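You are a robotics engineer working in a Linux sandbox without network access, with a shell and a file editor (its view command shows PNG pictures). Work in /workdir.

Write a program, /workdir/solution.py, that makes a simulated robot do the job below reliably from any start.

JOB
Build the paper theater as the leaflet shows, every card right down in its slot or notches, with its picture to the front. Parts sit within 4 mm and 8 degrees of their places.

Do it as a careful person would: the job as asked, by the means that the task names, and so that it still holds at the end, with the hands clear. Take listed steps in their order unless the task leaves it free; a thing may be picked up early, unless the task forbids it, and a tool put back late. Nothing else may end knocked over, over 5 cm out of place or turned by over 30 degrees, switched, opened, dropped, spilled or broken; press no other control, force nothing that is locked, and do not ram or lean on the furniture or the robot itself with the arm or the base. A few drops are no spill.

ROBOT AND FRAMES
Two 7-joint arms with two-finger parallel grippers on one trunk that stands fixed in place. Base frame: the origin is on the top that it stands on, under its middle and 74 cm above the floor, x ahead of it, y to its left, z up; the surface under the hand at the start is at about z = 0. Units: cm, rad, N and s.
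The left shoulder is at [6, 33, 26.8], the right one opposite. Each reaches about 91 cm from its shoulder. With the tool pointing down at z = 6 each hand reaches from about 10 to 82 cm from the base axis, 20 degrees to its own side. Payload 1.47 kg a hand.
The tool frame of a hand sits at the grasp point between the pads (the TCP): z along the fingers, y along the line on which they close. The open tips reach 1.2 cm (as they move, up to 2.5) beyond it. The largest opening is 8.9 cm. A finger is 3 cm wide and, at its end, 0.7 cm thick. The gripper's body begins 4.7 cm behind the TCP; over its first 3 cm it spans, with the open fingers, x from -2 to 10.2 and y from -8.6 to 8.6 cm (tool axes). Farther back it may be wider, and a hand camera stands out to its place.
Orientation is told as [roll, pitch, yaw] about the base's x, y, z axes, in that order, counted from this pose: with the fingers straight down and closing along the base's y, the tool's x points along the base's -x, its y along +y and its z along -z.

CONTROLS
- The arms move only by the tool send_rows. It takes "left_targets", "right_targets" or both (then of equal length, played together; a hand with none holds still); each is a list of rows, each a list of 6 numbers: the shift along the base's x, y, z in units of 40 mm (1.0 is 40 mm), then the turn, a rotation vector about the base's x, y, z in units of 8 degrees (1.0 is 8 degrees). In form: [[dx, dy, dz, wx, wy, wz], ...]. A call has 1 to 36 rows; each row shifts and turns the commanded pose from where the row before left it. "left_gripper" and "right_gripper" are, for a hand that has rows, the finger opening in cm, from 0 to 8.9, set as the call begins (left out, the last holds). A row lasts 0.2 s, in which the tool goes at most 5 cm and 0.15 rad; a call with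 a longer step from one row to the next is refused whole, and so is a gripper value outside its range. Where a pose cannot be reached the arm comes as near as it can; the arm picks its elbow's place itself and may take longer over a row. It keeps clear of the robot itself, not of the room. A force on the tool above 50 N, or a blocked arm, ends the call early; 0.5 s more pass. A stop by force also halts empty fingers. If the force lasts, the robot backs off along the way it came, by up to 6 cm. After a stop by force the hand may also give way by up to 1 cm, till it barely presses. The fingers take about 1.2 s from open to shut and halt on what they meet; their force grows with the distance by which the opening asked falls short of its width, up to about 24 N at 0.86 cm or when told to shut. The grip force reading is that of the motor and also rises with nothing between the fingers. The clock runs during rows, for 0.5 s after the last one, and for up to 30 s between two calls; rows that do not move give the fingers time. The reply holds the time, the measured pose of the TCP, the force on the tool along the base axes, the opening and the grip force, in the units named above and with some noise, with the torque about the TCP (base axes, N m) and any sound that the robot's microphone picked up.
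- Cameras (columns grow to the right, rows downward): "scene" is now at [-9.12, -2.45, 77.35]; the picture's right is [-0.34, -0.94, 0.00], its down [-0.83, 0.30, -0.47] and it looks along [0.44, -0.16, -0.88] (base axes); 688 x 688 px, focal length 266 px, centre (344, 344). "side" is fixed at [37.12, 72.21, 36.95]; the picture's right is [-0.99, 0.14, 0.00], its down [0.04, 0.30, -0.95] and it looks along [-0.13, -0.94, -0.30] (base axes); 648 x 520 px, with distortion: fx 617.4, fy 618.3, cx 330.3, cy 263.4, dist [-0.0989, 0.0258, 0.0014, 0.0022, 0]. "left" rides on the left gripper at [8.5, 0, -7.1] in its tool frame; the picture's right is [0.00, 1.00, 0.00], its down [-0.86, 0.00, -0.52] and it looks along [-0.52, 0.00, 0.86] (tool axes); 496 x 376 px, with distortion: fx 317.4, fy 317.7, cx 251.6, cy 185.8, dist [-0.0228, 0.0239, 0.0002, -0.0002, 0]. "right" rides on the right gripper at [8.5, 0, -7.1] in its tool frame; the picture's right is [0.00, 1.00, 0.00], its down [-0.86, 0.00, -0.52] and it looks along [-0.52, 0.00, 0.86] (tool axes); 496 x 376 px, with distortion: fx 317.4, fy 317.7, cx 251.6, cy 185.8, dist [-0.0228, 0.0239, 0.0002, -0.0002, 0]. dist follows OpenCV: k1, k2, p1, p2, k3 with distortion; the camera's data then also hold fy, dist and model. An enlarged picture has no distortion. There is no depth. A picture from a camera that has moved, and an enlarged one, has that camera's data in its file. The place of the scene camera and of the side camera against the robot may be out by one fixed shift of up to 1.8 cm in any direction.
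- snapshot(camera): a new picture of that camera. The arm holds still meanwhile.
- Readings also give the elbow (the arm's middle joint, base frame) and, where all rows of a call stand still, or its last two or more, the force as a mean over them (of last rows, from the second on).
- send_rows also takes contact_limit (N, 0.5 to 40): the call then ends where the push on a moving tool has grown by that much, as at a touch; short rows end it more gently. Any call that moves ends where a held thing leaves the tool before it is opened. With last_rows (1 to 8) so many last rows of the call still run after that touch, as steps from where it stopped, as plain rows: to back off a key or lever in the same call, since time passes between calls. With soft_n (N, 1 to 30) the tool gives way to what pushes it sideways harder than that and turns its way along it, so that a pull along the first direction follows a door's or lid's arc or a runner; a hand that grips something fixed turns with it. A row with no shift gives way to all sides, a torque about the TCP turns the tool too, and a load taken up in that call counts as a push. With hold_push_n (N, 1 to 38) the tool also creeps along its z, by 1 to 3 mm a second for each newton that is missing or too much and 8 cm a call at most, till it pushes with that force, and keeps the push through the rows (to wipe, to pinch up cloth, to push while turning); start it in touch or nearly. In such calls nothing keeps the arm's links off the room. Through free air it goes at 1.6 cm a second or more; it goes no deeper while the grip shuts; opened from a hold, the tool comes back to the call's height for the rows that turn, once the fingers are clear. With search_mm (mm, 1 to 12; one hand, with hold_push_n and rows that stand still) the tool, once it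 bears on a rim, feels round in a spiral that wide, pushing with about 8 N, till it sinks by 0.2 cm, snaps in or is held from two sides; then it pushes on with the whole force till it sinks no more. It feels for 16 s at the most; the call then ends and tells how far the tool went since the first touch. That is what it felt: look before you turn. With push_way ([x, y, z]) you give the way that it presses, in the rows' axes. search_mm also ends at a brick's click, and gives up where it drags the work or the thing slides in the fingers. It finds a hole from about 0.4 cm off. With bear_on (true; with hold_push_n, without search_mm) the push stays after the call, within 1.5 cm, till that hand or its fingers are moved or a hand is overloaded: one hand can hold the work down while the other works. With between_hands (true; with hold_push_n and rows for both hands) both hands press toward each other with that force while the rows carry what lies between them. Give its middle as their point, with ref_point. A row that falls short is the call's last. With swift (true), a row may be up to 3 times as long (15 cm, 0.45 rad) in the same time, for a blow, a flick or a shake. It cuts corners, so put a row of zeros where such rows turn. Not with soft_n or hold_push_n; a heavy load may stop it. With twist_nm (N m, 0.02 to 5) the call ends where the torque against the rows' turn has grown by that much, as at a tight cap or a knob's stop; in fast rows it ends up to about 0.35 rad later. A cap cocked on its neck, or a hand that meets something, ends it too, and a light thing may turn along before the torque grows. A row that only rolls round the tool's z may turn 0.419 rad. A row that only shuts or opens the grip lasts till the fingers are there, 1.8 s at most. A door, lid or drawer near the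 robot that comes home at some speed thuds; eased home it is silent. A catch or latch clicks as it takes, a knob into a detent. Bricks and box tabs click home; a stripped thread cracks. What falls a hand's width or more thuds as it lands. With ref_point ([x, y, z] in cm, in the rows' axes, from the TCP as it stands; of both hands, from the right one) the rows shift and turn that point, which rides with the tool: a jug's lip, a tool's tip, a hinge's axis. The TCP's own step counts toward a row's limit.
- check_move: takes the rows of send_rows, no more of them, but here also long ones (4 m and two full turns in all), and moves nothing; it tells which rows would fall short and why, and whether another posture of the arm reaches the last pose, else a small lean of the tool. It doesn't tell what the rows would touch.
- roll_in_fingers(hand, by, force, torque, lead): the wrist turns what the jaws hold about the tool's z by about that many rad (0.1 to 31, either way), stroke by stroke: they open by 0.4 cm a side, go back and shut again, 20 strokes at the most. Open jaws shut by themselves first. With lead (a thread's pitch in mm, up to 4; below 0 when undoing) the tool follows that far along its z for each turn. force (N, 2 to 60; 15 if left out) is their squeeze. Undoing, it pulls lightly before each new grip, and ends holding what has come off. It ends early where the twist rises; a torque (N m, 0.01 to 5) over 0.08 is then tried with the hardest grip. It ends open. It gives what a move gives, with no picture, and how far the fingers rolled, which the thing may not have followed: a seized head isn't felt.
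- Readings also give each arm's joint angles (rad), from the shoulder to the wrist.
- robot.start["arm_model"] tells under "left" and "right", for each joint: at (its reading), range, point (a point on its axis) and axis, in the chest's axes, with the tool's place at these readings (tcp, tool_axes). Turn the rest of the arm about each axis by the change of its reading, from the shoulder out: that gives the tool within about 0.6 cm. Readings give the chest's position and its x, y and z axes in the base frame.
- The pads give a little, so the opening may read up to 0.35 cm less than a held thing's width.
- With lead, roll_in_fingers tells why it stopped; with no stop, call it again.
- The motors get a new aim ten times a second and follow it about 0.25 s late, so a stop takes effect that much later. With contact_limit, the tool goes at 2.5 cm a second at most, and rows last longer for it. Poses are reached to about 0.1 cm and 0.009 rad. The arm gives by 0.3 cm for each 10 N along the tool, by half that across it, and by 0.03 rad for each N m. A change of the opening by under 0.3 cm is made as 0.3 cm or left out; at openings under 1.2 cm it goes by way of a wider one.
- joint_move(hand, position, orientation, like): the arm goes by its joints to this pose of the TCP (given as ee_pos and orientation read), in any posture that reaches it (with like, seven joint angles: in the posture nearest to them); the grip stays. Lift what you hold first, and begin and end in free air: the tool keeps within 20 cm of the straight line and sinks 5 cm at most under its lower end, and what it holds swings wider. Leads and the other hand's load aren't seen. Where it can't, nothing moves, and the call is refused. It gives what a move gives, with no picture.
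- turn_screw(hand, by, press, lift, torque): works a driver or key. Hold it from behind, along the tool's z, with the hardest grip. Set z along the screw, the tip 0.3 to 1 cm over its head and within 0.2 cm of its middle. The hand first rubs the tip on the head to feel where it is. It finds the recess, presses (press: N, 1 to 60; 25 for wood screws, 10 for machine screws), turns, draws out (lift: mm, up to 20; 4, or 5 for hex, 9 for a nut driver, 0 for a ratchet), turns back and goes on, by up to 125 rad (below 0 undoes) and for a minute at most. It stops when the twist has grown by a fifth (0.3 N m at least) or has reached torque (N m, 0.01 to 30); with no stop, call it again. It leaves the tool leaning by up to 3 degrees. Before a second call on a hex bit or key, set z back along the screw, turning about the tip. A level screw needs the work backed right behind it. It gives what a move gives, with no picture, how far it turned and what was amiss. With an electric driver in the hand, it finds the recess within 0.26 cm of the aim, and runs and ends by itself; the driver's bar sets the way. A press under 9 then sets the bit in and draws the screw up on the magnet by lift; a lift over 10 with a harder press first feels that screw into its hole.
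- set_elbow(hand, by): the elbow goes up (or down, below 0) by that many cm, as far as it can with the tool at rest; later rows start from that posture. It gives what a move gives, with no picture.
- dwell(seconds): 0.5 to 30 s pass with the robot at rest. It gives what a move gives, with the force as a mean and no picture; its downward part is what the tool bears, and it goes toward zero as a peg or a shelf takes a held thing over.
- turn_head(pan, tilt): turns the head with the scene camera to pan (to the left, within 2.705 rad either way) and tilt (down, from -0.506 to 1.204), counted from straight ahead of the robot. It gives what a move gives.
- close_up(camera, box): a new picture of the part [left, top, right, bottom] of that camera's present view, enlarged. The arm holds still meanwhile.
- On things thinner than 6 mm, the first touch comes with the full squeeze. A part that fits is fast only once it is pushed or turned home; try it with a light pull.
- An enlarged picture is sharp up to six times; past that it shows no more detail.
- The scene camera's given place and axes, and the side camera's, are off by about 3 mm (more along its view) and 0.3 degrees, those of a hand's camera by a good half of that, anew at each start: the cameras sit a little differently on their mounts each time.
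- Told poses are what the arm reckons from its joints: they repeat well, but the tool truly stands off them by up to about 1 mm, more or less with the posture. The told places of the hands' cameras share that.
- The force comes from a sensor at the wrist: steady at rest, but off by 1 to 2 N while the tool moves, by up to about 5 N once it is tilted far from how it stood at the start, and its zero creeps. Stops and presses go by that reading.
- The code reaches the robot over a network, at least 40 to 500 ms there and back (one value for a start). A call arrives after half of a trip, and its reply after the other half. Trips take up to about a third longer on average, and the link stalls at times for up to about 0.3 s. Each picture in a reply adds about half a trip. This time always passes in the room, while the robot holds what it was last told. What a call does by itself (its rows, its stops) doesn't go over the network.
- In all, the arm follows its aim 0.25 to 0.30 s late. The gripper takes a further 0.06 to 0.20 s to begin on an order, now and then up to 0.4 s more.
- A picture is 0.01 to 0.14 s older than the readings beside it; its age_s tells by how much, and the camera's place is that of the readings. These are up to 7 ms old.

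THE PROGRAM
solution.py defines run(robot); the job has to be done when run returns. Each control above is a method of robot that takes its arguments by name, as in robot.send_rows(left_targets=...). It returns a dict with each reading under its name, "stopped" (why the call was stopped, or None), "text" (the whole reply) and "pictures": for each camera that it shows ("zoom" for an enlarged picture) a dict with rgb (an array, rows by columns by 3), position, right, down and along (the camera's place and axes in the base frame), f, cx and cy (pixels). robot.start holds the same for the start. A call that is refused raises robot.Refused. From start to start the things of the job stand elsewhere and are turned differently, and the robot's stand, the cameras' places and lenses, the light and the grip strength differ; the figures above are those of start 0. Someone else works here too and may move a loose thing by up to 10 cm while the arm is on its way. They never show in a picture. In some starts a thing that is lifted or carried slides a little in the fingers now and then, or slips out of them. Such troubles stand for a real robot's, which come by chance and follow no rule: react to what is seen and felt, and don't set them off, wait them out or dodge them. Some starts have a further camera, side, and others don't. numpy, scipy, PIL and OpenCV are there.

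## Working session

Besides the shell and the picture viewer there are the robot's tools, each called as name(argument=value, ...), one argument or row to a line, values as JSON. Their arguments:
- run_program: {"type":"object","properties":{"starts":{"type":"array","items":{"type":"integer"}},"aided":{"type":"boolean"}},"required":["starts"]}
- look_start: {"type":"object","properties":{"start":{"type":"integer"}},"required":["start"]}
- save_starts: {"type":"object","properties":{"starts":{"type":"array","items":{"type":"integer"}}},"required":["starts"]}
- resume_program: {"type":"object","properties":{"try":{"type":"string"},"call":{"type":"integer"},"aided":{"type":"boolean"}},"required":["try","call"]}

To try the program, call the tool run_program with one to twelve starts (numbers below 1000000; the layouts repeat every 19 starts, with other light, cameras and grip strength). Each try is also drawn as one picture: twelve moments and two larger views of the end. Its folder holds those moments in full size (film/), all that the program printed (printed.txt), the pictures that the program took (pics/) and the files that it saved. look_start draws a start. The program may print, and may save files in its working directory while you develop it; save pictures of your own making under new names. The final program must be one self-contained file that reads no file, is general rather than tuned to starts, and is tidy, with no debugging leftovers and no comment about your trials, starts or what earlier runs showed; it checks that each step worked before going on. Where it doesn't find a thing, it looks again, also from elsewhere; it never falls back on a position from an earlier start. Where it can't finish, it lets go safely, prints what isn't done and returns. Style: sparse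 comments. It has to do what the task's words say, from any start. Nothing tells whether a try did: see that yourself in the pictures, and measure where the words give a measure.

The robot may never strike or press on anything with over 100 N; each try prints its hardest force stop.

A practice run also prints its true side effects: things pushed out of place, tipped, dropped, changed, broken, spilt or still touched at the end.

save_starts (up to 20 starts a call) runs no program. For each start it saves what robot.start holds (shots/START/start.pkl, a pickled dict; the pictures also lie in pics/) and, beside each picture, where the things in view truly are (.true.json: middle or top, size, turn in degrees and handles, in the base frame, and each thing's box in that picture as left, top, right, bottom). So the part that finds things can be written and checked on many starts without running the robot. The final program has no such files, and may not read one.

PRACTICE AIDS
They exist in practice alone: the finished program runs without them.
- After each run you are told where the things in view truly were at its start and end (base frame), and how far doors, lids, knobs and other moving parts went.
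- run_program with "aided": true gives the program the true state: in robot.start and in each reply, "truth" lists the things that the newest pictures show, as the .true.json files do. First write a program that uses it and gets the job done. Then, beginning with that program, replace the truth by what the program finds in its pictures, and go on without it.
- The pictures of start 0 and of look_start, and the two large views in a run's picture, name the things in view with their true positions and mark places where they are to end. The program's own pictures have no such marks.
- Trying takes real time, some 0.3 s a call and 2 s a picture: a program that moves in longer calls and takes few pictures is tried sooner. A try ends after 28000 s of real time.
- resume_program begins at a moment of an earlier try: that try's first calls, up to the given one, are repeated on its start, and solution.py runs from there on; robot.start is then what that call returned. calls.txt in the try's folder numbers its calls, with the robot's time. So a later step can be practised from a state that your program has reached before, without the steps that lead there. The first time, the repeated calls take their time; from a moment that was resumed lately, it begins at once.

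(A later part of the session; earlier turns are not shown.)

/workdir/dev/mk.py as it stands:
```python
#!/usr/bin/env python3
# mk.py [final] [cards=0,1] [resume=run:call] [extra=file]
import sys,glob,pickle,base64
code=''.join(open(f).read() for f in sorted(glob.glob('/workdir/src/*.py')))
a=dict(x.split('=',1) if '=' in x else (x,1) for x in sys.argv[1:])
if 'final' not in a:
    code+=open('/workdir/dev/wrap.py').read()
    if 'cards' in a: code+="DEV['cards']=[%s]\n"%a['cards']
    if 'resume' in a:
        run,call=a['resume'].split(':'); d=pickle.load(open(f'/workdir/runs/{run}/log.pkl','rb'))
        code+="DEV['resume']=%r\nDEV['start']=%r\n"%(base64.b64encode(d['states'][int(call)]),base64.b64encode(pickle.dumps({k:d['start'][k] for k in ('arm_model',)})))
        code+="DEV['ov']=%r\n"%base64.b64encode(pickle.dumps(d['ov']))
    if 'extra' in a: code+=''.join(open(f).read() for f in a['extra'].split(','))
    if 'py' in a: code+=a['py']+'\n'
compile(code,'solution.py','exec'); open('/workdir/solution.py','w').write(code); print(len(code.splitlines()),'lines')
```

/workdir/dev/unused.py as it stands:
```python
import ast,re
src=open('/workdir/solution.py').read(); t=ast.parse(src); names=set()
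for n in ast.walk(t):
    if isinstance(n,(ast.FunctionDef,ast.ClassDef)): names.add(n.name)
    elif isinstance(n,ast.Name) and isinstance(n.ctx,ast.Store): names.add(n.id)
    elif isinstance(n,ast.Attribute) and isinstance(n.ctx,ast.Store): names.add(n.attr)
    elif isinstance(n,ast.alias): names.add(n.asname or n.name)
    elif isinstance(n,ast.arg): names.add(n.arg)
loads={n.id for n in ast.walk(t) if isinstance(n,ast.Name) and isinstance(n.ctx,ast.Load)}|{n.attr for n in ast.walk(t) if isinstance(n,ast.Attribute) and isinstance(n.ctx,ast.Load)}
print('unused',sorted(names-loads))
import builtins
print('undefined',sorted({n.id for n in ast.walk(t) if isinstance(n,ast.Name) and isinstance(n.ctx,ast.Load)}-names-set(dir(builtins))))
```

```bash
cd /workdir && cp -r src bak/src_v16 && python3 dev/mk.py final && awk 'length>120 {print FILENAME": "FNR}' solution.py; python3 dev/unused.py; grep -n "#" solution.py | grep -v "# ------" ; grep -n "print\|open(\|pickle\|truth\|time\." solution.py; cat src/b_arm.py | sed -n 1,29p;  sed -n 60,360p src/b_arm.py
```

```text
2574 lines
unused ['_', 'run']
undefined ['refusal', 'trouble']
342:# Spheres (link, x, y, z, radius) round the right arm stretched upward, from its shoulder.
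923:        # With both rails on, the frame hides the base and is fitted in its stead.
1646:                # Dragged along the line on which they close, the fingers chatter.
1950:# Bearings from which to look for a fallen card, and how sure of its pose one must be to stop after them.
2353:            # Friction would lock a cocked card, unless the fingertips go along with its top.
395:    """One arm's joints, for many postures at a time."""
1593:            footprint = np.zeros((101, 101), np.float32)
1595:            footprint[tuple(np.rint(flat[:, :2].T / MAP_CELL).astype(int) + 50)] = MAP_CELL ** 2
1596:            overlaps[:, k] = [cv2.filter2D(np.float32(field), -1, footprint)[nodes] for field in (blocked, nearness)]
2573:        print(f"Not finished, because {trouble}. Not in place: {missing}.")


# ---------------------------------------------------------------- the arms

TOOL_DOWN = np.diag([-1.0, 1, -1, 1])
TIP = 2.45
ON_TIPTOE = TOOL_DOWN @ shift(z=-TIP)

# Spheres (link, x, y, z, radius) round the right arm stretched upward, from its shoulder.
LINK_SPHERES = np.array([
    (0, 0, 0, -23, 5.5), (0, 0, 0, -17, 4.8), (0, 0, 0, -11, 4.8), (1, 0, 0, -5, 4.8), (1, 0, 0, 0, 5.3),
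    (2, 0, 7, 0, 4.8), (2, 0, 7, 5.5, 4.6), (2, 0, 6.5, 11, 4.6), (2, 0, 0, 12, 4.8), (2, 0, 0, 17, 4.6),
    (3, 0, 0, 22, 4.8), (3, 2, 2, 26, 5), (3, 5.2, 2, 29.3, 5.2),
    (4, 5.2, -6.5, 29.3, 4.8), (4, -2.5, -6, 36.5, 4.8), (4, -2.5, 0, 37, 4.8), (4, -2.5, 0, 42.5, 4.6),
    (4, -2.5, 0, 48, 4.4), (5, -2.5, -1, 53, 4.2), (5, -2.5, -4, 58.5, 3.8), (5, -2.5, -3.5, 63.5, 4.2),
    (6, -2.5, 2, 63.5, 4.2), (6, -6.5, 1, 63.5, 4.2), (6, -10.1, 0, 62, 4.2), (6, -10.1, 0, 68, 4.2)])
HAND_SPHERES = np.array([
    (0, 0, -16, 4.3), (0, 2, -12, 3.6), (0, -2, -12, 3.6), (0, 2.6, -7, 3.1), (0, -2.6, -7, 3.1),
    (0, 4.5, -4.2, 1.6), (0, -4.5, -4.2, 1.6), (0, 0, -2.5, 2.7), (0, 0, 0.8, 2),
    (9.3, 0, -8.2, 2.2), (6, 0, -10.8, 1.5), (-4.4, 0, -10, 2.5)])
MAST_SPHERES = np.array([(0, 0, 3.5, 5.5), (0, 0, 10.5, 3.5), (4, 0, 10.5, 2.4), (6, 1.2, 10.5, 1.5),
                         (6, -1.2, 10.5, 1.5), (-12, 0, 78, 9)]
                        + [(3.2 - 0.29 * z, 0, z, 2.8) for z in range(15, 72, 4)])


def other_hand(hand):
    return HANDS[1 - HANDS.index(hand)]



class Kinematics:
    """One arm's joints, for many postures at a time."""

    def __init__(self, name, start):
        model = start["arm_model"][name]
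        chest = shift(*start["chest position"])
        chest[:3, :3] = np.array(start["chest axes"]).T
        self.side = 1 if name == "left" else -1
        self.low, self.high = np.array(model["range"]).T
        points, axes, undo = [], [], chest
        for point, axis, angle in zip(np.array(model["point"]), np.array(model["axis"]), model["at"]):
            axis = axis / norm(axis)
            points.append(apply(undo, point))
            axes.append(undo[:3, :3] @ axis)
            undo = undo @ shift(*point) @ turn(*(-angle * axis)) @ shift(*-point)
        self.points, self.axes = np.array(points), np.array(axes)
        self.skews = np.cross(np.eye(3), self.axes[:, None])
        tool = shift(*model["tcp"]) @ turn(*rotvec(np.array(model["tool_axes"]).T))
        self.tool = undo @ tool
        self.links = np.r_[LINK_SPHERES[:, 0].astype(int), [7] * len(HAND_SPHERES)]
        self.centres = np.vstack([self.points[0] + LINK_SPHERES[:, 1:4] * (1, -self.side, 1),
                                  apply(self.tool, HAND_SPHERES[:, :3])])
        self.radii = np.r_[LINK_SPHERES[:, 4], HAND_SPHERES[:, 3]]

    def frames(self, q):
        sin, cos = np.sin(q)[..., None, None], np.cos(q)[..., None, None]
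        steps = np.tile(np.eye(4), (len(q), 7, 1, 1))
        steps[..., :3, :3] += sin * self.skews + (1 - cos) * (self.skews @ self.skews)
        steps[..., :3, 3] = self.points - (steps[..., :3, :3] @ self.points[..., None])[..., 0]
        frames = [np.tile(np.eye(4), (len(q), 1, 1))]
        for joint in range(7):
            frames.append(frames[-1] @ steps[:, joint])
        return np.stack(frames, 1)

    def tool_poses(self, q):
        return self.frames(q)[:, 7] @ self.tool

    def spheres(self, q):
        frames = self.frames(q)[:, self.links]
        centres = (frames[..., :3, :3] @ self.centres[..., None])[..., 0] + frames[..., :3, 3]
        return np.concatenate([centres, np.broadcast_to(self.radii[:, None], (*centres.shape[:2], 1))], -1)

    def solve(self, q, pose, rounds, free=False):
        """Least-motion postures for a tool pose, which of them reach it, and how nimble they are."""
        for _ in range(rounds + 1):
            frames = self.frames(q)
            tool = frames[:, 7] @ self.tool
            error = np.hstack([(pose[:3, 3] - tool[:, :3, 3]) / 30,
                               rotvec(pose[:3, :3] @ tool[:, :3, :3].transpose(0, 2, 1))])
            axes = (frames[:, :7, :3, :3] @ self.axes[..., None])[..., 0]
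            points = (frames[:, :7, :3, :3] @ self.points[..., None])[..., 0] + frames[:, :7, :3, 3]
            jacobian = np.concatenate([np.cross(axes, tool[:, None, :3, 3] - points) / 30, axes], -1)
            square = jacobian.transpose(0, 2, 1) @ jacobian
            step = (jacobian @ np.linalg.solve(square + 1e-3 * np.eye(6), error[..., None]))[..., 0]
            q = q + step * np.minimum(1, 0.6 / (np.abs(step).max(1, keepdims=True) + 1e-9))
            if free:
                q[:, 0::2] = wrap(q[:, 0::2])
            q = np.clip(q, self.low + 0.02, self.high - 0.02)
        return q, norm(error) < 0.003, np.sqrt(np.abs(np.linalg.eigvalsh(square)[:, 0]))

    def seeds(self, pose):
        reach = pose[:3, 3] - 25 * pose[:3, 2] - self.points[0]
        bearing = -self.side * math.atan2(reach[1], reach[0])
        usual = [(wrap(bearing + swing), lean, -swing, 2.2, twist, 1.2)
                 for swing in np.linspace(-1.6, 1.6, 9) for lean, twist in ((-0.6, -0.3 * swing), (0.3, 0))]
        return np.array([(*seed, roll) for seed in usual for roll in (-1.5, 1.5)])

    def joint_room(self, q):
        return np.minimum(q - self.low, self.high - q).min(-1)


def short_of(value, wanted):
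    return np.maximum(wanted - value, 0)


Station = namedtuple("Station", "cost low posture")
Landing = namedtuple("Landing", "cost berth release station")
Plan = namedtuple("Plan", "cost hand hold pick landing")
CRUISE = 19.5
WALL = 62
TOO_COSTLY = 40
DETOUR = 9
DEEPEST_TOUCH = -0.25
PARKED = np.array([-1.25, -0.55, 0, 1.95, 0, 1.74, 0])
RELEASE_OPENING = 0.8
WIDE_OPEN = 8.8


def by_cost(option):
    return option.cost


def pick_opening(card):
    """Wide enough for a card that leans in its holder."""
    return 0.95 + 0.07 * card.height


def holding(grip, flip):
    """The card's pose in the frame of a tool that has this grip."""
    return inverse(shift(grip.u, 0, grip.z) @ turn(y=grip.lean) @ turn(z=flip) @ ON_TIPTOE)


class Planner:
    """Chooses hands, grips and postures that keep clear of the robot and of what stands about."""

    def __init__(self, start, base, cards):
        self.arms = {hand: Kinematics(hand, start) for hand in HANDS}
        self.base, self.cards = base, cards
        self.random = np.random.default_rng(0)
        self.fixed = {other_hand(hand): np.vstack([MAST_SPHERES, arm.spheres(PARKED[None])[0] + (0, 0, 0, 2.2)])
                      for hand, arm in self.arms.items()}

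    def leaflet_gap(self, spheres):
        """The leaflet leans back from somewhere behind the base."""
        base = self.base
        foot = 43.0
        if base.pose is not None:
            foot = max(foot, base.pose[0, 3] + np.abs(base.pose[0, :2]) @ base.half_size + 1)
        x, z, radius = spheres[..., 0], spheres[..., 2], spheres[..., 3]
        return (np.maximum(0.81 * (foot - x) + 0.59 * z, z - 27) - radius).min(-1)

    def gaps(self, hand, q, carried=None, terrain=None):
        """The gaps of the arm and its load to the robot itself, to the room and to the table."""
        arm = self.arms[hand]
        spheres, links = arm.spheres(q), arm.links
        if carried is not None:
            tools = arm.tool_poses(q)
            load = carried @ tools[:, :3, :3].transpose(0, 2, 1) + tools[:, None, :3, 3]
            spheres = np.concatenate([spheres, np.pad(load, ((0, 0), (0, 0), (0, 1)))], 1)
            links = np.r_[links, [7] * len(carried)]
        body = np.minimum.reduce([sphere_gap(spheres[:, links >= 5], spheres[:, links <= 2]) - 1.3,
                                  sphere_gap(spheres[:, links == 7], spheres[:, (links == 3) | (links == 4)]),
                                  sphere_gap(spheres[:, links >= 2], self.fixed[hand])])
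        bottoms, wrist = spheres[..., 2] - spheres[..., 3], (links >= 3) & (links <= 6)
        if terrain:
            room = (bottoms - terrain.around(spheres))[:, wrist].min(1)
        else:
            room = np.minimum(self.leaflet_gap(spheres), bottoms[:, wrist].min(1) - 15)
        return body, np.minimum(room, (WALL - spheres[..., 0] - spheres[..., 3]).min(1)), bottoms[:, links == 7].min(1)

    def lacks(self, hand, paths, carried):
        """How much the three gaps fall short along paths of postures."""
        q = np.linspace(paths[:, :-1], paths[:, 1:], 12, axis=2)
        gaps = np.transpose(self.gaps(hand, q.reshape(-1, 7), carried))
        return short_of(gaps, (2, 1, 18)).reshape(len(paths), -1, 3)

    def detour(self, hand, straight, carried, allowed):
        """Bends a path by random changes of its inner postures, till it is clear."""
        arm, paths = self.arms[hand], straight[None]
        for spread in [0.5, 0.25, 0.1] + [1.2, 1.2, 0.6, 0.3, 0.15, 0.1] * 8:
            tries = paths[self.random.integers(len(paths), size=60)] if spread < 1 else np.tile(straight, (120, 1, 1))
            changes = self.random.normal(size=(len(tries), 2, 7)) + 1.5 * self.random.normal(size=(len(tries), 1, 7))
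            changes *= self.random.random((len(tries), 1, 7)) < 0.5
            tries[:, 1:3] += spread * changes * (0.3, 0.5, 0.5, 0.5, 0.6, 0.6, 1.2)
            paths = np.vstack([paths, np.clip(tries, arm.low + 0.03, arm.high - 0.03)])
            lack = self.lacks(hand, paths, carried)
            costs = 4 * lack.sum(2).mean(1) + 2 * lack.max(1).sum(1) + norm(np.diff(paths, axis=1)).sum(1)
            order = np.argsort(costs + 3 * (lack > allowed).any((1, 2)))
            paths = paths[order[:8]]
            if spread == 0.1 and (lack[order[0]] <= allowed).all():
                break
        return paths[0]

    def route(self, hand, start, goal, carried):
        """Postures through which the arm swings to a goal, clear of the robot and above all that stands about."""
        path = np.linspace(start, goal, 4)
        lack = self.lacks(hand, path[None], carried)[0]
        allowed = np.maximum(lack[0], lack[-1]) + 0.5
        is_clear = (lack < np.minimum(allowed, (2, 9, 9))).all()
        path = path[[0, -1]] if is_clear else self.detour(hand, path, carried, allowed)
        for a, b in zip(path, path[1:]):
            first, middle, last = self.arms[hand].tool_poses(np.linspace(a, b, 3))[:, :3, 3]
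            yield from np.linspace(a, b, 2 + int(math.sqrt(norm(middle - (first + last) / 2) / 16)))[1:]

    def station(self, hand, low, rise=0.0, terrain=None, onward=(), carried=None):
        """The best posture from which the tool goes straight down to a pose, and on through others."""
        arm = self.arms[hand]
        lowest, reached, _ = arm.solve(arm.seeds(low), low, 18, free=True)
        cost = np.zeros(reached.sum())
        for poses in (onward, [shift(z=height) @ low for height in np.linspace(0, rise, 1 + math.ceil(rise / 5))]):
            q = lowest[reached]
            for pose in poses:
                if not (cost < 99).any():
                    return Station(99, low, None)
                q, there, nimble = arm.solve(q, pose, 3)
                body, room, _ = self.gaps(hand, q, carried, terrain)
                cost = np.maximum(cost, 99 * (~there | (body < 0) | (np.abs(q[:, 4]) > 2))
                                  + 0.6 * short_of(body, 4) ** 2 + 0.6 * short_of(room, 2) ** 2
                                  + 150 * short_of(arm.joint_room(q), 0.25) ** 2 + 200 * short_of(nimble, 0.2) ** 2
                                  + 0.15 * (q[:, 2] ** 2 + q[:, 4] ** 2))
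        return Station(cost.min(), low, q[cost.argmin()])

    def best_station(self, hand, poses):
        station = min((self.station(hand, pose) for pose in poses), key=by_cost)
        if station.cost > TOO_COSTLY:
            raise OutOfReach(f"the {hand} hand does not reach a place to look from")
        return station

    def show_stations(self, hand, load):
        """Stations in front of the boards at which either face of a held card is turned to the head camera."""
        side, extra_length = self.arms[hand].side, short_of(11.5, load[:, 2].max())
        place = shift(15, 9 * side, 29) @ turn(z=deg(20) * side) @ turn(y=deg(30)) @ shift(z=extra_length)
        stations = [self.station(hand, place @ turn(z=yaw) @ TOOL_DOWN) for yaw in (np.pi / 2, -np.pi / 2)]
        return [station for station in stations if station.cost < TOO_COSTLY]

    def view_station(self, hand, target, bearing, slant):
        """A station from which a hand's camera looks at a point, slanting down along about this bearing."""
        best = Station(8, None, None)
        for cost, swerve, share in ((0, 0, 1), (1, 25, 1), (1, -25, 1), (1.5, 0, 0), (3, 40, 0.67), (3, -40, 0.67)):
            pointing = shift(*target) @ turn(z=bearing + deg(swerve)) @ turn(y=-share * slant) @ TOOL_DOWN
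            pose = pointing @ shift(4.5, 0, -22.5)
            if cost < best.cost and pose[0, 3] > 6:
                pose = shift(z=short_of(pose[2, 3], CRUISE + 2)) @ pose
                station = self.station(hand, pose, carried=knuckles(WIDE_OPEN))
                best = min(best, station._replace(cost=station.cost + cost), key=by_cost)
        return best

    def card_gap(self, tool, opening, skip):
        """The gap of the gripper to the standing cards on its way down to a pose."""
        points = np.vstack([apply(card.berth.pose, card.points)
                            for card in self.cards if card.berth and card is not skip])
        points = points[norm(points[:, :2] - tool[:2, 3]) < 20]
        boxes = hand_boxes(opening)
        return min(box_distance(boxes, apply(inverse(shift(z=up) @ tool), points))
                   for up in (0, 1, 2.5, 5, 8)) - HALF_THICK

    def card_station(self, card, hand, hold, pose, opening, wanted_gap, limit=TOO_COSTLY):
        """The station above the tool's pose for a card's pose; hold is the card's pose in the tool frame."""
        tool = pose @ inverse(hold)
        crowding = 20 * short_of(self.card_gap(tool, opening, card), wanted_gap) ** 2
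        if crowding > limit:
            return Station(99, tool, None)
        station = self.station(hand, tool, max(CRUISE - pose[2, 3], 9))
        return station._replace(cost=station.cost + crowding)

    def landing(self, card, hand, hold, seats, rests, limit=TOO_COSTLY):
        """The best berth for a card held so: a seat, or else a rest in a holder, where it can be taken anew."""
        best = Landing(limit, None, None, None)
        choices = ([(0, seat, release) for seat in seats for release in card.releases]
                   + [(DETOUR, rest, np.eye(4)) for rest in rests])
        for cost, berth, release in choices:
            pose = berth.pose @ release
            lowest = min(apply(pose @ inverse(hold), corners(box))[:, 2].min() for box in hand_boxes(RELEASE_OPENING))
            gap = self.card_gap(pose @ inverse(hold), RELEASE_OPENING, card)
            if cost < best.cost and lowest > berth.board.top + 0.05 and gap > DEEPEST_TOUCH:
                station = self.card_station(card, hand, hold, pose, RELEASE_OPENING, 0.3, best.cost - cost)
                best = min(best, Landing(cost + station.cost + release[2, 3], berth, release, station), key=by_cost)
        return best

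    def press_tools(self, card):
        """Poses in a card's frame at which shut fingertips rest on its high spot, clear of the other cards."""
        spot = card.high_spot()
        u, z = card.fine[:, 0] - spot, card.fine[:, 2] + card.height - card.fine[:, 2].max()
        for lean in np.radians([0, 12, -12, 24, -24, 35, -35]):
            for yaw, half_width in ((0, 1.55), (90, 0.72), (180, 1.55), (270, 0.72)):
                height = (z + u * math.tan(lean))[np.abs(u) < half_width * math.cos(lean)].max()
                tool = shift(spot, 0, height) @ turn(y=lean) @ turn(z=deg(yaw)) @ ON_TIPTOE
                if self.card_gap(card.berth.pose @ tool, 0, card) > 0:
                    yield 3 * abs(lean), tool

    def press_plan(self, card, joints):
        """The hand, the tool's pose in the card's frame and the station for pressing a card down."""
        best = TOO_COSTLY, None
        for cost, tool in self.press_tools(card):
            for hand in HANDS if cost < best[0] else ():
                station = self.card_station(card, hand, inverse(tool), card.berth.pose @ card.stance, 0, 0.5)
                if cost + station.cost < best[0]:
                    option = cost + station.cost + 0.3 * norm(station.posture - joints[hand]), hand, tool, station
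                    best = min(best, option, key=lambda option: option[0])
        if best[1] is None:
            raise Trouble("no hand reaches the card's top")
        return best[1:]

    def plan(self, card, failed):
        """The best way to take a card from its holder; ways like those that have failed count as worse."""
        places = [card.berth.pose[:3, 3], self.base.pose[:3, 3]]
        rests = [rest for rest in card.rests[::2] if rest.board is not card.berth.board]
        options = []
        for hand in HANDS:
            far = sum(short_of(55, norm(place - self.arms[hand].points[0])) for place in places)
            for grip in card.grips:
                for flip in (0, np.pi):
                    hold = holding(grip, flip)
                    doubt = sum(2 + 6 * np.allclose(plan.hold, hold) for plan in failed if plan.hand == hand)
                    camera_above = hold[0, 2] > -0.1
                    if camera_above:
                        options.append((0.03 * far + grip.cost + doubt, hand, hold))
        best = Plan(TOO_COSTLY, *[None] * 4)
        for cost, hand, hold in sorted(options, key=lambda option: option[0]):
            if cost + 0.3 >= best.cost:
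                break
            pick = self.card_station(card, hand, hold, card.berth.pose, pick_opening(card), 0.5, best.cost - cost)
            cost += pick.cost
            if cost < best.cost:
                landing = self.landing(card, hand, hold, card.seats, rests, best.cost - cost)
                if landing.berth:
                    best = Plan(cost + landing.cost, hand, hold, pick, landing)
        if best.hand is None:
            raise Trouble("no hand reaches both the card and its place")
        return best
```

run_program(
  starts=[121,122,123,124,125,126,127,128,129,130,131,132],
)

```text
start 121: the program ran to its end; ended at 1824 s after 689 calls; force stops 0; side effects: none; picture: runs/069_start121/film.png
truly, at the start (base frame, cm): theater base middle [37.5, 4.9, 1.1], turned 109.0 degrees; night sky card middle [31.7, -21.2, 7.5], turned -68.0 degrees; hill card middle [41.7, 30.9, 4.3], turned -90.0 degrees; pine tree card middle [26.7, -28.8, 5.2], turned -68.0 degrees; cottage card middle [34.5, 26.9, 4.4], turned -90.0 degrees; hedgehog card middle [23.2, -20.0, 3.2], turned -68.0 degrees; toadstool card middle [34.5, 35.9, 3.6], turned -90.0 degrees; fence card middle [18.1, -26.7, 2.4], turned -68.0 degrees; stage arch middle [45.6, 30.9, 7.5], turned -90.0 degrees; notched rail middle [30.9, 30.9, 2.2], turned -90.0 degrees; notched rail middle [21.5, -25.3, 2.2], turned -68.0 degrees; moon hanger middle [28.1, -22.6, 4.0], turned -68.0 degrees; cloud hanger middle [38.1, 30.9, 3.3], turned -90.0 degrees; card holder middle [38.1, 30.9, 0.9], turned -90.0 degrees; leaflet middle [60.1, -5.6, 13.3], turned -92.0 degrees; mini mister middle [38.3, 48.5, 4.1], turned -90.0 degrees
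truly, at the end (base frame, cm): theater base middle [37.6, 5.0, 1.1], turned 109.0 degrees; night sky card middle [31.9, 3.1, 7.7], turned 109.0 degrees; hill card middle [34.2, 3.9, 4.5], turned 109.0 degrees; pine tree card middle [37.9, 0.3, 5.4], turned 109.0 degrees; cottage card middle [35.4, 7.9, 4.6], turned 109.0 degrees; hedgehog card middle [39.1, 4.2, 3.4], turned 109.0 degrees; toadstool card middle [36.9, 10.7, 3.8], turned 109.0 degrees; fence card middle [41.0, 6.2, 2.6], turned 109.0 degrees; stage arch middle [43.3, 7.1, 7.7], turned 109.0 degrees; notched rail middle [40.2, -2.5, 14.2], turned -161.0 degrees; notched rail middle [35.0, 12.7, 14.2], turned 19.0 degrees; moon hanger middle [35.3, 4.3, 12.8], turned 109.0 degrees; cloud hanger middle [39.8, 5.9, 13.5], turned 109.0 degrees; heart page middle [13.8, -70.3, 1.5], turned -88.0 degrees; flower page middle [22.8, -70.3, 1.5], turned -92.0 degrees; page rest middle [13.8, -70.3, 0.6], turned -90.0 degrees

start 122: the program ran to its end; ended at 952 s after 450 calls; force stops 0; side effects: none; picture: runs/069_start122/film.png
truly, at the start (base frame, cm): theater base middle [23.9, -5.4, 1.1], turned 24.0 degrees; night sky card middle [45.3, -32.2, 7.5], turned -66.0 degrees; hill card middle [26.8, 20.4, 4.3], turned -106.0 degrees; pine tree card middle [40.5, -40.0, 5.2], turned -66.0 degrees; cottage card middle [18.8, 18.5, 4.4], turned -106.0 degrees; hedgehog card middle [36.7, -31.3, 3.2], turned -66.0 degrees; toadstool card middle [21.3, 27.2, 3.6], turned -106.0 degrees; fence card middle [31.9, -38.2, 2.4], turned -66.0 degrees; stage arch middle [30.5, 19.3, 7.5], turned -106.0 degrees; notched rail middle [16.4, 23.3, 2.2], turned -106.0 degrees; notched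 rail middle [35.2, -36.7, 2.2], turned -66.0 degrees; moon hanger middle [41.7, -33.8, 4.0], turned -66.0 degrees; cloud hanger middle [23.4, 21.4, 3.3], turned -106.0 degrees; mini mister middle [38.3, 38.5, 4.1], turned -90.0 degrees; black dauber middle [45.3, 38.5, 3.9], turned -105.0 degrees; stamp scrubber middle [31.3, 38.5, 3.1], turned -60.0 degrees
truly, at the end (base frame, cm): theater base middle [23.9, -5.4, 1.1], turned 24.0 degrees; night sky card middle [21.5, 0.1, 7.7], turned 24.0 degrees; hill card middle [22.4, -2.1, 4.5], turned 24.0 degrees; pine tree card middle [19.2, -6.2, 5.3], turned 24.0 degrees; cottage card middle [26.4, -2.9, 4.6], turned 24.0 degrees; hedgehog card middle [23.1, -7.0, 3.4], turned 24.0 degrees; toadstool card middle [29.5, -4.2, 3.8], turned 24.0 degrees; fence card middle [25.3, -8.7, 2.6], turned 24.0 degrees; stage arch middle [26.4, -10.8, 7.7], turned 24.0 degrees; notched rail middle [16.6, -8.6, 14.2], turned 114.0 degrees; notched rail middle [31.2, -2.1, 14.2], turned 114.0 degrees; moon hanger middle [22.9, -3.1, 12.8], turned 24.0 degrees; cloud hanger middle [24.9, -7.5, 13.5], turned 24.0 degrees; dauber cap middle [24.3, 52.5, 1.0], turned 90.0 degrees

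start 123: the program ran to its end; ended at 1258 s after 539 calls; force stops 0; side effects: none; picture: runs/069_start123/film.png
truly, at the start (base frame, cm): theater base middle [37.6, 1.7, 1.1], turned 149.0 degrees; night sky card middle [37.1, -29.9, 7.5], turned -122.0 degrees; hill card middle [33.3, 31.7, 4.3], turned -94.0 degrees; pine tree card middle [28.1, -30.4, 5.2], turned -122.0 degrees; cottage card middle [25.8, 28.2, 4.4], turned -94.0 degrees; hedgehog card middle [33.1, -22.3, 3.2], turned -122.0 degrees; toadstool card middle [26.4, 37.2, 3.6], turned -94.0 degrees; fence card middle [24.7, -22.2, 2.4], turned -122.0 degrees; stage arch middle [37.1, 31.4, 7.5], turned -94.0 degrees; notched rail middle [22.5, 32.5, 2.2], turned -94.0 degrees; notched rail middle [27.7, -24.1, 2.2], turned -122.0 degrees; moon hanger middle [33.9, -27.9, 4.0], turned -122.0 degrees; cloud hanger middle [29.7, 32.0, 3.3], turned -94.0 degrees; leaflet middle [62.2, 3.8, 13.3], turned -91.0 degrees; card holder middle [29.7, 32.0, 0.9], turned -94.0 degrees; mini mister middle [38.3, 48.5, 4.1], turned -90.0 degrees
truly, at the end (base frame, cm): theater base middle [37.7, 1.7, 1.1], turned 149.0 degrees; night sky card middle [34.7, -3.5, 7.7], turned 149.0 degrees; hill card middle [35.9, -1.4, 4.5], turned 149.0 degrees; pine tree card middle [41.1, -1.7, 5.3], turned 149.0 degrees; cottage card middle [34.1, 2.4, 4.6], turned 149.0 degrees; hedgehog card middle [39.4, 2.1, 3.4], turned 149.0 degrees; toadstool card middle [33.5, 5.6, 3.8], turned 149.0 degrees; fence card middle [39.5, 4.8, 2.6], turned 149.0 degrees; stage arch middle [40.8, 6.8, 7.7], turned 149.0 degrees; notched rail middle [44.6, -2.4, 14.2], turned 59.0 degrees; notched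 rail middle [30.8, 5.7, 14.2], turned 59.0 degrees; moon hanger middle [36.5, -0.4, 12.8], turned 149.0 degrees; cloud hanger middle [38.9, 3.7, 13.5], turned 149.0 degrees; heart page middle [13.8, -70.3, 1.5], turned -88.0 degrees; flower page middle [22.8, -70.3, 1.5], turned -92.0 degrees; page rest middle [13.8, -70.3, 0.6], turned -90.0 degrees

start 124: the program ran to its end; ended at 953 s after 448 calls; force stops 0; side effects: none; picture: runs/069_start124/film.png
truly, at the start (base frame, cm): theater base middle [38.5, -0.3, 1.1], turned -10.0 degrees; night sky card middle [45.6, -25.0, 7.5], turned -91.0 degrees; hill card middle [35.0, 30.7, 4.3], turned -71.0 degrees; pine tree card middle [38.0, -30.1, 5.2], turned -91.0 degrees; cottage card middle [29.5, 24.5, 4.4], turned -71.0 degrees; hedgehog card middle [38.2, -20.6, 3.2], turned -91.0 degrees; toadstool card middle [26.5, 33.0, 3.6], turned -71.0 degrees; fence card middle [30.9, -24.7, 2.4], turned -91.0 degrees; stage arch middle [38.6, 31.9, 7.5], turned -71.0 degrees; notched rail middle [24.7, 27.1, 2.2], turned -71.0 degrees; notched rail middle [34.5, -24.8, 2.2], turned -91.0 degrees; moon hanger middle [41.7, -25.0, 4.0], turned -91.0 degrees; cloud hanger middle [31.6, 29.5, 3.3], turned -71.0 degrees; leaflet middle [64.4, 15.7, 13.3], turned -89.0 degrees; card holder middle [31.6, 29.5, 0.9], turned -71.0 degrees; card holder middle [38.1, -24.9, 0.9], turned -91.0 degrees
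truly, at the end (base frame, cm): theater base middle [38.3, -0.1, 1.1], turned -9.0 degrees; night sky card middle [39.3, 5.8, 7.7], turned -9.0 degrees; hill card middle [39.0, 3.4, 4.5], turned -9.0 degrees; pine tree card middle [34.0, 1.8, 5.4], turned -9.0 degrees; cottage card middle [41.8, 0.5, 4.6], turned -9.0 degrees; hedgehog card middle [36.7, -1.1, 3.4], turned -9.0 degrees; toadstool card middle [43.6, -2.2, 3.8], turned -10.0 degrees; fence card middle [37.7, -3.7, 2.6], turned -9.0 degrees; stage arch middle [37.3, -6.1, 7.7], turned -9.0 degrees; notched rail middle [30.4, 1.1, 14.2], turned -99.0 degrees; notched rail middle [46.2, -1.5, 14.2], turned 81.0 degrees; moon hanger middle [38.7, 2.2, 12.8], turned -9.0 degrees; cloud hanger middle [38.0, -2.5, 13.5], turned -9.0 degrees; heart page middle [13.8, -70.3, 1.5], turned -88.0 degrees; dauber cap middle [24.3, 62.5, 1.0], turned 90.0 degrees; dauber cap middle [24.3, 55.5, 1.0], turned 90.0 degrees

start 125: the program ran to its end; ended at 893 s after 411 calls; force stops 0; side effects: none; picture: runs/069_start125/film.png
truly, at the start (base frame, cm): theater base middle [36.0, -1.4, 1.1], turned -96.0 degrees; night sky card middle [47.0, -31.3, 7.5], turned -98.0 degrees; hill card middle [44.5, 25.1, 4.3], turned -74.0 degrees; pine tree card middle [38.9, -35.4, 5.2], turned -98.0 degrees; cottage card middle [38.7, 19.3, 4.4], turned -74.0 degrees; hedgehog card middle [40.2, -26.0, 3.2], turned -98.0 degrees; toadstool card middle [36.2, 27.9, 3.6], turned -74.0 degrees; fence card middle [32.4, -29.3, 2.4], turned -98.0 degrees; stage arch middle [48.2, 26.2, 7.5], turned -74.0 degrees; notched rail middle [34.1, 22.1, 2.2], turned -74.0 degrees; notched rail middle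 [36.0, -29.8, 2.2], turned -98.0 degrees; moon hanger middle [43.1, -30.8, 4.0], turned -98.0 degrees; cloud hanger middle [41.1, 24.1, 3.3], turned -74.0 degrees; card holder middle [41.1, 24.1, 0.9], turned -74.0 degrees; mini mister middle [38.3, 43.5, 4.1], turned -90.0 degrees; black dauber middle [45.3, 43.5, 3.9], turned -105.0 degrees
truly, at the end (base frame, cm): theater base middle [36.0, -1.4, 1.1], turned -96.0 degrees; night sky card middle [42.0, -2.0, 7.7], turned -96.0 degrees; hill card middle [39.6, -1.7, 4.5], turned -96.0 degrees; pine tree card middle [37.7, 3.1, 5.4], turned -96.0 degrees; cottage card middle [36.8, -4.9, 4.6], turned -96.0 degrees; hedgehog card middle [35.0, 0.1, 3.4], turned -96.0 degrees; toadstool card middle [34.2, -6.8, 3.8], turned -96.0 degrees; fence card middle [32.4, -1.0, 2.6], turned -96.0 degrees; stage arch middle [30.0, -0.7, 7.7], turned -96.0 degrees; notched rail middle [36.9, 6.6, 14.2], turned 174.0 degrees; notched rail middle [35.1, -9.3, 14.2], turned 174.0 degrees; moon hanger middle [38.4, -1.6, 12.8], turned -96.0 degrees; cloud hanger middle [33.6, -1.1, 13.5], turned -97.0 degrees; dauber cap middle [24.3, 57.5, 1.0], turned 90.0 degrees; dauber cap middle [24.3, 50.5, 1.0], turned 90.0 degrees; heart page middle [13.8, -75.3, 1.5], turned -88.0 degrees

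start 126: the program ran to its end; ended at 921 s after 432 calls; force stops 0; side effects: none; picture: runs/069_start126/film.png
truly, at the start (base frame, cm): theater base middle [30.8, 1.1, 1.1], turned -162.0 degrees; night sky card middle [39.0, -31.3, 7.5], turned -91.0 degrees; hill card middle [33.2, 26.2, 4.3], turned -93.0 degrees; pine tree card middle [31.4, -36.3, 5.2], turned -91.0 degrees; cottage card middle [25.8, 22.6, 4.4], turned -93.0 degrees; hedgehog card middle [31.6, -26.8, 3.2], turned -91.0 degrees; toadstool card middle [26.3, 31.6, 3.6], turned -93.0 degrees; fence card middle [24.3, -31.0, 2.4], turned -91.0 degrees; stage arch middle [37.1, 26.0, 7.5], turned -93.0 degrees; notched rail middle [22.4, 26.8, 2.2], turned -93.0 degrees; notched rail middle [27.9, -31.1, 2.2], turned -91.0 degrees; moon hanger middle [35.1, -31.2, 4.0], turned -91.0 degrees; cloud hanger middle [29.6, 26.4, 3.3], turned -93.0 degrees; leaflet middle [57.7, -0.4, 13.3], turned -83.0 degrees; black dauber middle [40.3, 43.5, 3.9], turned -105.0 degrees; mini mister middle [33.3, 43.5, 4.1], turned -90.0 degrees
truly, at the end (base frame, cm): theater base middle [30.8, 1.1, 1.1], turned -162.0 degrees; night sky card middle [32.7, -4.6, 7.7], turned -162.0 degrees; hill card middle [31.9, -2.4, 4.5], turned -162.0 degrees; pine tree card middle [35.6, 1.4, 5.3], turned -162.0 degrees; cottage card middle [28.0, -1.1, 4.6], turned -162.0 degrees; hedgehog card middle [31.6, 2.6, 3.4], turned -162.0 degrees; toadstool card middle [25.1, 0.5, 3.8], turned -162.0 degrees; fence card middle [29.7, 4.5, 2.6], turned -162.0 degrees; stage arch middle [28.9, 6.8, 7.7], turned -162.0 degrees; notched rail middle [38.4, 3.6, 14.2], turned -72.0 degrees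; notched rail middle [23.2, -1.4, 14.2], turned -72.0 degrees; moon hanger middle [31.5, -1.2, 12.8], turned -162.0 degrees; cloud hanger middle [30.1, 3.4, 13.5], turned -162.0 degrees; dauber cap middle [19.3, 57.5, 1.0], turned 90.0 degrees; spray top middle [26.3, 57.5, 1.7], turned 90.0 degrees; dauber cap middle [19.3, 50.5, 1.0], turned 90.0 degrees

start 127: the program ran to its end; ended at 1051 s after 476 calls; force stops 0; side effects: none; picture: runs/069_start127/film.png
truly, at the start (base frame, cm): theater base middle [21.0, 13.2, 1.1], turned -39.0 degrees; night sky card middle [28.7, -14.5, 7.5], turned -95.0 degrees; hill card middle [41.5, 40.0, 4.3], turned -105.0 degrees; pine tree card middle [20.9, -19.1, 5.2], turned -95.0 degrees; cottage card middle [33.5, 38.0, 4.4], turned -105.0 degrees; hedgehog card middle [21.7, -9.6, 3.2], turned -95.0 degrees; toadstool card middle [35.8, 46.7, 3.6], turned -105.0 degrees; fence card middle [14.1, -13.3, 2.4], turned -95.0 degrees; stage arch middle [45.3, 39.1, 7.5], turned -105.0 degrees; notched rail middle [31.1, 42.8, 2.2], turned -105.0 degrees; notched rail middle [17.7, -13.6, 2.2], turned -95.0 degrees; moon hanger middle [24.9, -14.2, 4.0], turned -95.0 degrees; cloud hanger middle [38.0, 41.0, 3.3], turned -105.0 degrees; mini mister middle [38.3, 58.5, 4.1], turned -90.0 degrees; black dauber middle [45.3, 58.5, 3.9], turned -105.0 degrees; card holder middle [38.0, 41.0, 0.9], turned -105.0 degrees
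truly, at the end (base frame, cm): theater base middle [21.0, 13.2, 1.1], turned -39.0 degrees; night sky card middle [24.7, 17.9, 7.7], turned -39.0 degrees; hill card middle [23.3, 16.0, 4.5], turned -39.0 degrees; pine tree card middle [18.2, 17.0, 5.3], turned -39.0 degrees; cottage card middle [24.4, 11.9, 4.6], turned -39.0 degrees; hedgehog card middle [19.3, 13.0, 3.4], turned -39.0 degrees; toadstool card middle [24.6, 8.7, 3.8], turned -39.0 degrees; fence card middle [18.8, 10.3, 2.6], turned -39.0 degrees; stage arch middle [17.2, 8.5, 7.7], turned -39.0 degrees; notched rail middle [14.8, 18.2, 14.2], turned 51.0 degrees; notched rail middle [27.2, 8.2, 14.2], turned 51.0 degrees; moon hanger middle [22.5, 15.0, 12.8], turned -39.0 degrees; cloud hanger middle [19.5, 11.3, 13.5], turned -39.0 degrees; heart page middle [13.8, -60.3, 1.5], turned -88.0 degrees; flower page middle [22.8, -60.3, 1.5], turned -92.0 degrees; page rest middle [13.8, -60.3, 0.6], turned -90.0 degrees

start 128: the program ran to its end; ended at 889 s after 430 calls; force stops 0; side effects: none; picture: runs/069_start128/film.png
truly, at the start (base frame, cm): theater base middle [32.3, 0.4, 1.1], turned 166.0 degrees; night sky card middle [40.5, -28.2, 7.5], turned -104.0 degrees; hill card middle [38.0, 28.2, 4.3], turned -85.0 degrees; pine tree card middle [32.1, -31.5, 5.2], turned -104.0 degrees; cottage card middle [31.2, 23.5, 4.4], turned -85.0 degrees; hedgehog card middle [34.3, -22.2, 3.2], turned -104.0 degrees; toadstool card middle [30.3, 32.5, 3.6], turned -85.0 degrees; fence card middle [26.3, -24.7, 2.4], turned -104.0 degrees; stage arch middle [41.8, 28.5, 7.5], turned -85.0 degrees; notched rail middle [27.2, 27.1, 2.2], turned -85.0 degrees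; notched rail middle [29.8, -25.6, 2.2], turned -104.0 degrees; moon hanger middle [36.8, -27.3, 4.0], turned -104.0 degrees; cloud hanger middle [34.4, 27.8, 3.3], turned -85.0 degrees; black dauber middle [45.3, 48.5, 3.9], turned -105.0 degrees; mini mister middle [38.3, 48.5, 4.1], turned -90.0 degrees; card holder middle [34.4, 27.8, 0.9], turned -85.0 degrees
truly, at the end (base frame, cm): theater base middle [32.3, 0.5, 1.1], turned 165.0 degrees; night sky card middle [30.9, -5.3, 7.7], turned 165.0 degrees; hill card middle [31.5, -3.0, 4.5], turned 165.0 degrees; pine tree card middle [36.5, -1.8, 5.3], turned 165.0 degrees; cottage card middle [28.7, 0.2, 4.6], turned 165.0 degrees; hedgehog card middle [33.9, 1.4, 3.4], turned 166.0 degrees; toadstool card middle [27.2, 3.1, 3.8], turned 165.0 degrees; fence card middle [33.3, 4.0, 2.6], turned 165.0 degrees; stage arch middle [33.9, 6.3, 7.7], turned 165.0 degrees; notched rail middle [40.1, -1.5, 14.2], turned -104.0 degrees; notched rail middle [24.7, 2.6, 14.2], turned -104.0 degrees; moon hanger middle [31.8, -1.8, 12.8], turned 165.0 degrees; cloud hanger middle [33.0, 2.8, 13.5], turned 165.0 degrees; heart page middle [13.8, -70.3, 1.5], turned -88.0 degrees; flower page middle [22.8, -70.3, 1.5], turned -92.0 degrees; page rest middle [13.8, -70.3, 0.6], turned -90.0 degrees

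start 129: the program ran to its end; ended at 5459 s after 2537 calls; force stops 0; side effects: none; picture: runs/069_start129/film.png
truly, at the start (base frame, cm): theater base middle [37.0, -25.2, 1.1], turned 172.0 degrees; night sky card middle [29.0, -52.4, 7.5], turned -97.0 degrees; hill card middle [28.9, 1.0, 4.3], turned -100.0 degrees; pine tree card middle [21.0, -56.6, 5.2], turned -97.0 degrees; cottage card middle [21.1, -1.6, 4.4], turned -100.0 degrees; hedgehog card middle [22.2, -47.2, 3.2], turned -97.0 degrees; toadstool card middle [22.6, 7.2, 3.6], turned -100.0 degrees; fence card middle [14.5, -50.6, 2.4], turned -97.0 degrees; stage arch middle [32.7, 0.4, 7.5], turned -100.0 degrees; notched rail middle [18.2, 2.9, 2.2], turned -100.0 degrees; notched rail middle [18.1, -51.0, 2.2], turned -97.0 degrees; moon hanger middle [25.2, -51.9, 4.0], turned -97.0 degrees; cloud hanger middle [25.3, 1.7, 3.3], turned -100.0 degrees; card holder middle [25.3, 1.7, 0.9], turned -100.0 degrees; mini mister middle [38.3, 18.5, 4.1], turned -90.0 degrees; card holder middle [21.7, -51.5, 0.9], turned -97.0 degrees
truly, at the end (base frame, cm): theater base middle [37.0, -25.1, 1.1], turned 172.0 degrees; night sky card middle [36.2, -31.1, 7.7], turned 172.0 degrees; hill card middle [36.5, -28.7, 4.5], turned 172.0 degrees; pine tree card middle [41.4, -27.0, 5.4], turned 172.0 degrees; cottage card middle [33.5, -25.9, 4.6], turned 172.0 degrees; hedgehog card middle [38.6, -24.1, 3.4], turned 172.0 degrees; toadstool card middle [31.7, -23.2, 3.8], turned 173.0 degrees; fence card middle [37.5, -21.6, 2.6], turned 172.0 degrees; stage arch middle [37.8, -19.2, 7.7], turned 172.0 degrees; notched rail middle [45.0, -26.2, 14.2], turned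 -98.0 degrees; notched rail middle [29.1, -24.1, 14.2], turned 82.0 degrees; moon hanger middle [36.7, -27.5, 12.8], turned 172.0 degrees; cloud hanger middle [37.4, -22.8, 13.5], turned 172.0 degrees; card holder middle [21.6, -51.4, 0.9], turned -97.0 degrees
Not finished, because a card has left its place and could not be put back. Not in place: hedgehog.

start 130: the program ran to its end; ended at 862 s after 414 calls; force stops 0; side effects: none; picture: runs/069_start130/film.png
truly, at the start (base frame, cm): theater base middle [27.5, -7.1, 1.1], turned -176.0 degrees; night sky card middle [43.4, -30.4, 7.5], turned -81.0 degrees; hill card middle [30.6, 22.1, 4.3], turned -103.0 degrees; pine tree card middle [36.8, -36.7, 5.2], turned -81.0 degrees; cottage card middle [22.7, 19.8, 4.4], turned -103.0 degrees; hedgehog card middle [35.3, -27.3, 3.2], turned -81.0 degrees; toadstool card middle [24.7, 28.6, 3.6], turned -103.0 degrees; fence card middle [28.9, -32.7, 2.4], turned -81.0 degrees; stage arch middle [34.4, 21.3, 7.5], turned -103.0 degrees; notched rail middle [20.1, 24.5, 2.2], turned -103.0 degrees; notched rail middle [32.5, -32.1, 2.2], turned -81.0 degrees; moon hanger middle [39.6, -31.0, 4.0], turned -81.0 degrees; cloud hanger middle [27.1, 22.9, 3.3], turned -103.0 degrees; leaflet middle [61.4, -9.3, 13.3], turned -89.0 degrees; card holder middle [27.1, 22.9, 0.9], turned -103.0 degrees; mini mister middle [38.3, 43.5, 4.1], turned -90.0 degrees
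truly, at the end (base frame, cm): theater base middle [27.5, -7.0, 1.1], turned -175.0 degrees; night sky card middle [28.1, -13.0, 7.7], turned -175.0 degrees; hill card middle [27.8, -10.6, 4.5], turned -175.0 degrees; pine tree card middle [32.2, -7.9, 5.3], turned -175.0 degrees; cottage card middle [24.2, -8.5, 4.6], turned -175.0 degrees; hedgehog card middle [28.7, -5.7, 3.4], turned -175.0 degrees; toadstool card middle [21.8, -6.3, 3.8], turned -175.0 degrees; fence card middle [27.3, -3.4, 2.6], turned -175.0 degrees; stage arch middle [27.1, -1.1, 7.7], turned -175.0 degrees; notched rail middle [35.6, -6.4, 14.2], turned -85.0 degrees; notched rail middle [19.6, -7.7, 14.2], turned -85.0 degrees; moon hanger middle [27.8, -9.4, 12.8], turned -175.0 degrees; cloud hanger middle [27.4, -4.6, 13.5], turned -175.0 degrees; dauber cap middle [24.3, 57.5, 1.0], turned 90.0 degrees; dauber cap middle [24.3, 50.5, 1.0], turned 90.0 degrees; heart page middle [13.8, -75.3, 1.5], turned -88.0 degrees

start 131: the program ran to its end; ended at 877 s after 424 calls; force stops 0; side effects: none; picture: runs/069_start131/film.png
truly, at the start (base frame, cm): theater base middle [28.9, 1.9, 1.1], turned -82.0 degrees; night sky card middle [44.7, -24.8, 7.5], turned -94.0 degrees; hill card middle [36.6, 29.6, 4.3], turned -117.0 degrees; pine tree card middle [36.9, -29.5, 5.2], turned -94.0 degrees; cottage card middle [28.3, 29.3, 4.4], turned -117.0 degrees; hedgehog card middle [37.6, -20.0, 3.2], turned -94.0 degrees; toadstool card middle [32.4, 37.4, 3.6], turned -117.0 degrees; fence card middle [30.1, -23.9, 2.4], turned -94.0 degrees; stage arch middle [40.0, 27.9, 7.5], turned -117.0 degrees; notched rail middle [27.0, 34.5, 2.2], turned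 -117.0 degrees; notched rail middle [33.7, -24.1, 2.2], turned -94.0 degrees; moon hanger middle [40.9, -24.6, 4.0], turned -94.0 degrees; cloud hanger middle [33.4, 31.3, 3.3], turned -117.0 degrees; leaflet middle [60.4, 15.3, 13.3], turned -81.0 degrees; mini mister middle [38.3, 48.5, 4.1], turned -90.0 degrees; black dauber middle [45.3, 48.5, 3.9], turned -105.0 degrees
truly, at the end (base frame, cm): theater base middle [28.8, 2.0, 1.1], turned -82.0 degrees; night sky card middle [34.8, 2.8, 7.7], turned -82.0 degrees; hill card middle [32.4, 2.5, 4.5], turned -82.0 degrees; pine tree card middle [29.4, 6.7, 5.4], turned -82.0 degrees; cottage card middle [30.5, -1.2, 4.6], turned -82.0 degrees; hedgehog card middle [27.5, 3.1, 3.4], turned -82.0 degrees; toadstool card middle [28.4, -3.8, 3.8], turned -82.0 degrees; fence card middle [25.3, 1.6, 2.6], turned -82.0 degrees; stage arch middle [22.9, 1.2, 7.7], turned -82.0 degrees; notched rail middle [27.8, 9.9, 14.2], turned -172.0 degrees; notched rail middle [29.9, -5.9, 14.2], turned 8.0 degrees; moon hanger middle [31.3, 2.3, 12.8], turned -82.0 degrees; cloud hanger middle [26.5, 1.6, 13.5], turned -82.0 degrees; heart page middle [13.8, -70.3, 1.5], turned -88.0 degrees; dauber cap middle [24.3, 62.5, 1.0], turned 90.0 degrees; dauber cap middle [24.3, 55.5, 1.0], turned 90.0 degrees

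start 132: the program ran to its end; ended at 995 s after 483 calls; force stops 0; side effects: none; picture: runs/069_start132/film.png
truly, at the start (base frame, cm): theater base middle [34.9, -7.3, 1.1], turned -4.0 degrees; night sky card middle [35.5, -33.5, 7.5], turned -81.0 degrees; hill card middle [30.4, 19.3, 4.3], turned -62.0 degrees; pine tree card middle [29.0, -39.8, 5.2], turned -81.0 degrees; cottage card middle [25.9, 12.4, 4.4], turned -62.0 degrees; hedgehog card middle [27.5, -30.4, 3.2], turned -81.0 degrees; toadstool card middle [21.6, 20.3, 3.6], turned -62.0 degrees; fence card middle [21.1, -35.8, 2.4], turned -81.0 degrees; stage arch middle [33.7, 21.2, 7.5], turned -62.0 degrees; notched rail middle [20.9, 14.2, 2.2], turned -62.0 degrees; notched rail middle [24.6, -35.2, 2.2], turned -81.0 degrees; moon hanger middle [31.7, -34.1, 4.0], turned -81.0 degrees; cloud hanger middle [27.2, 17.6, 3.3], turned -62.0 degrees; card holder middle [27.2, 17.6, 0.9], turned -62.0 degrees; leaflet middle [63.4, 2.7, 13.3], turned -95.0 degrees; card holder middle [28.2, -34.6, 0.9], turned -81.0 degrees
truly, at the end (base frame, cm): theater base middle [35.0, -7.3, 1.1], turned -4.0 degrees; night sky card middle [35.4, -1.3, 7.7], turned -4.0 degrees; hill card middle [35.3, -3.7, 4.5], turned -4.0 degrees; pine tree card middle [30.5, -5.8, 5.3], turned -4.0 degrees; cottage card middle [38.5, -6.4, 4.6], turned -4.0 degrees; hedgehog card middle [33.7, -8.5, 3.4], turned -4.0 degrees; toadstool card middle [40.6, -8.9, 3.8], turned -4.0 degrees; fence card middle [34.9, -10.9, 2.6], turned -4.0 degrees; stage arch middle [34.6, -13.3, 7.7], turned -4.0 degrees; notched rail middle [27.0, -6.8, 14.2], turned 86.0 degrees; notched rail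 middle [43.0, -7.8, 14.2], turned 86.0 degrees; moon hanger middle [35.2, -4.9, 12.8], turned -3.0 degrees; cloud hanger middle [34.8, -9.7, 13.5], turned -4.0 degrees
```

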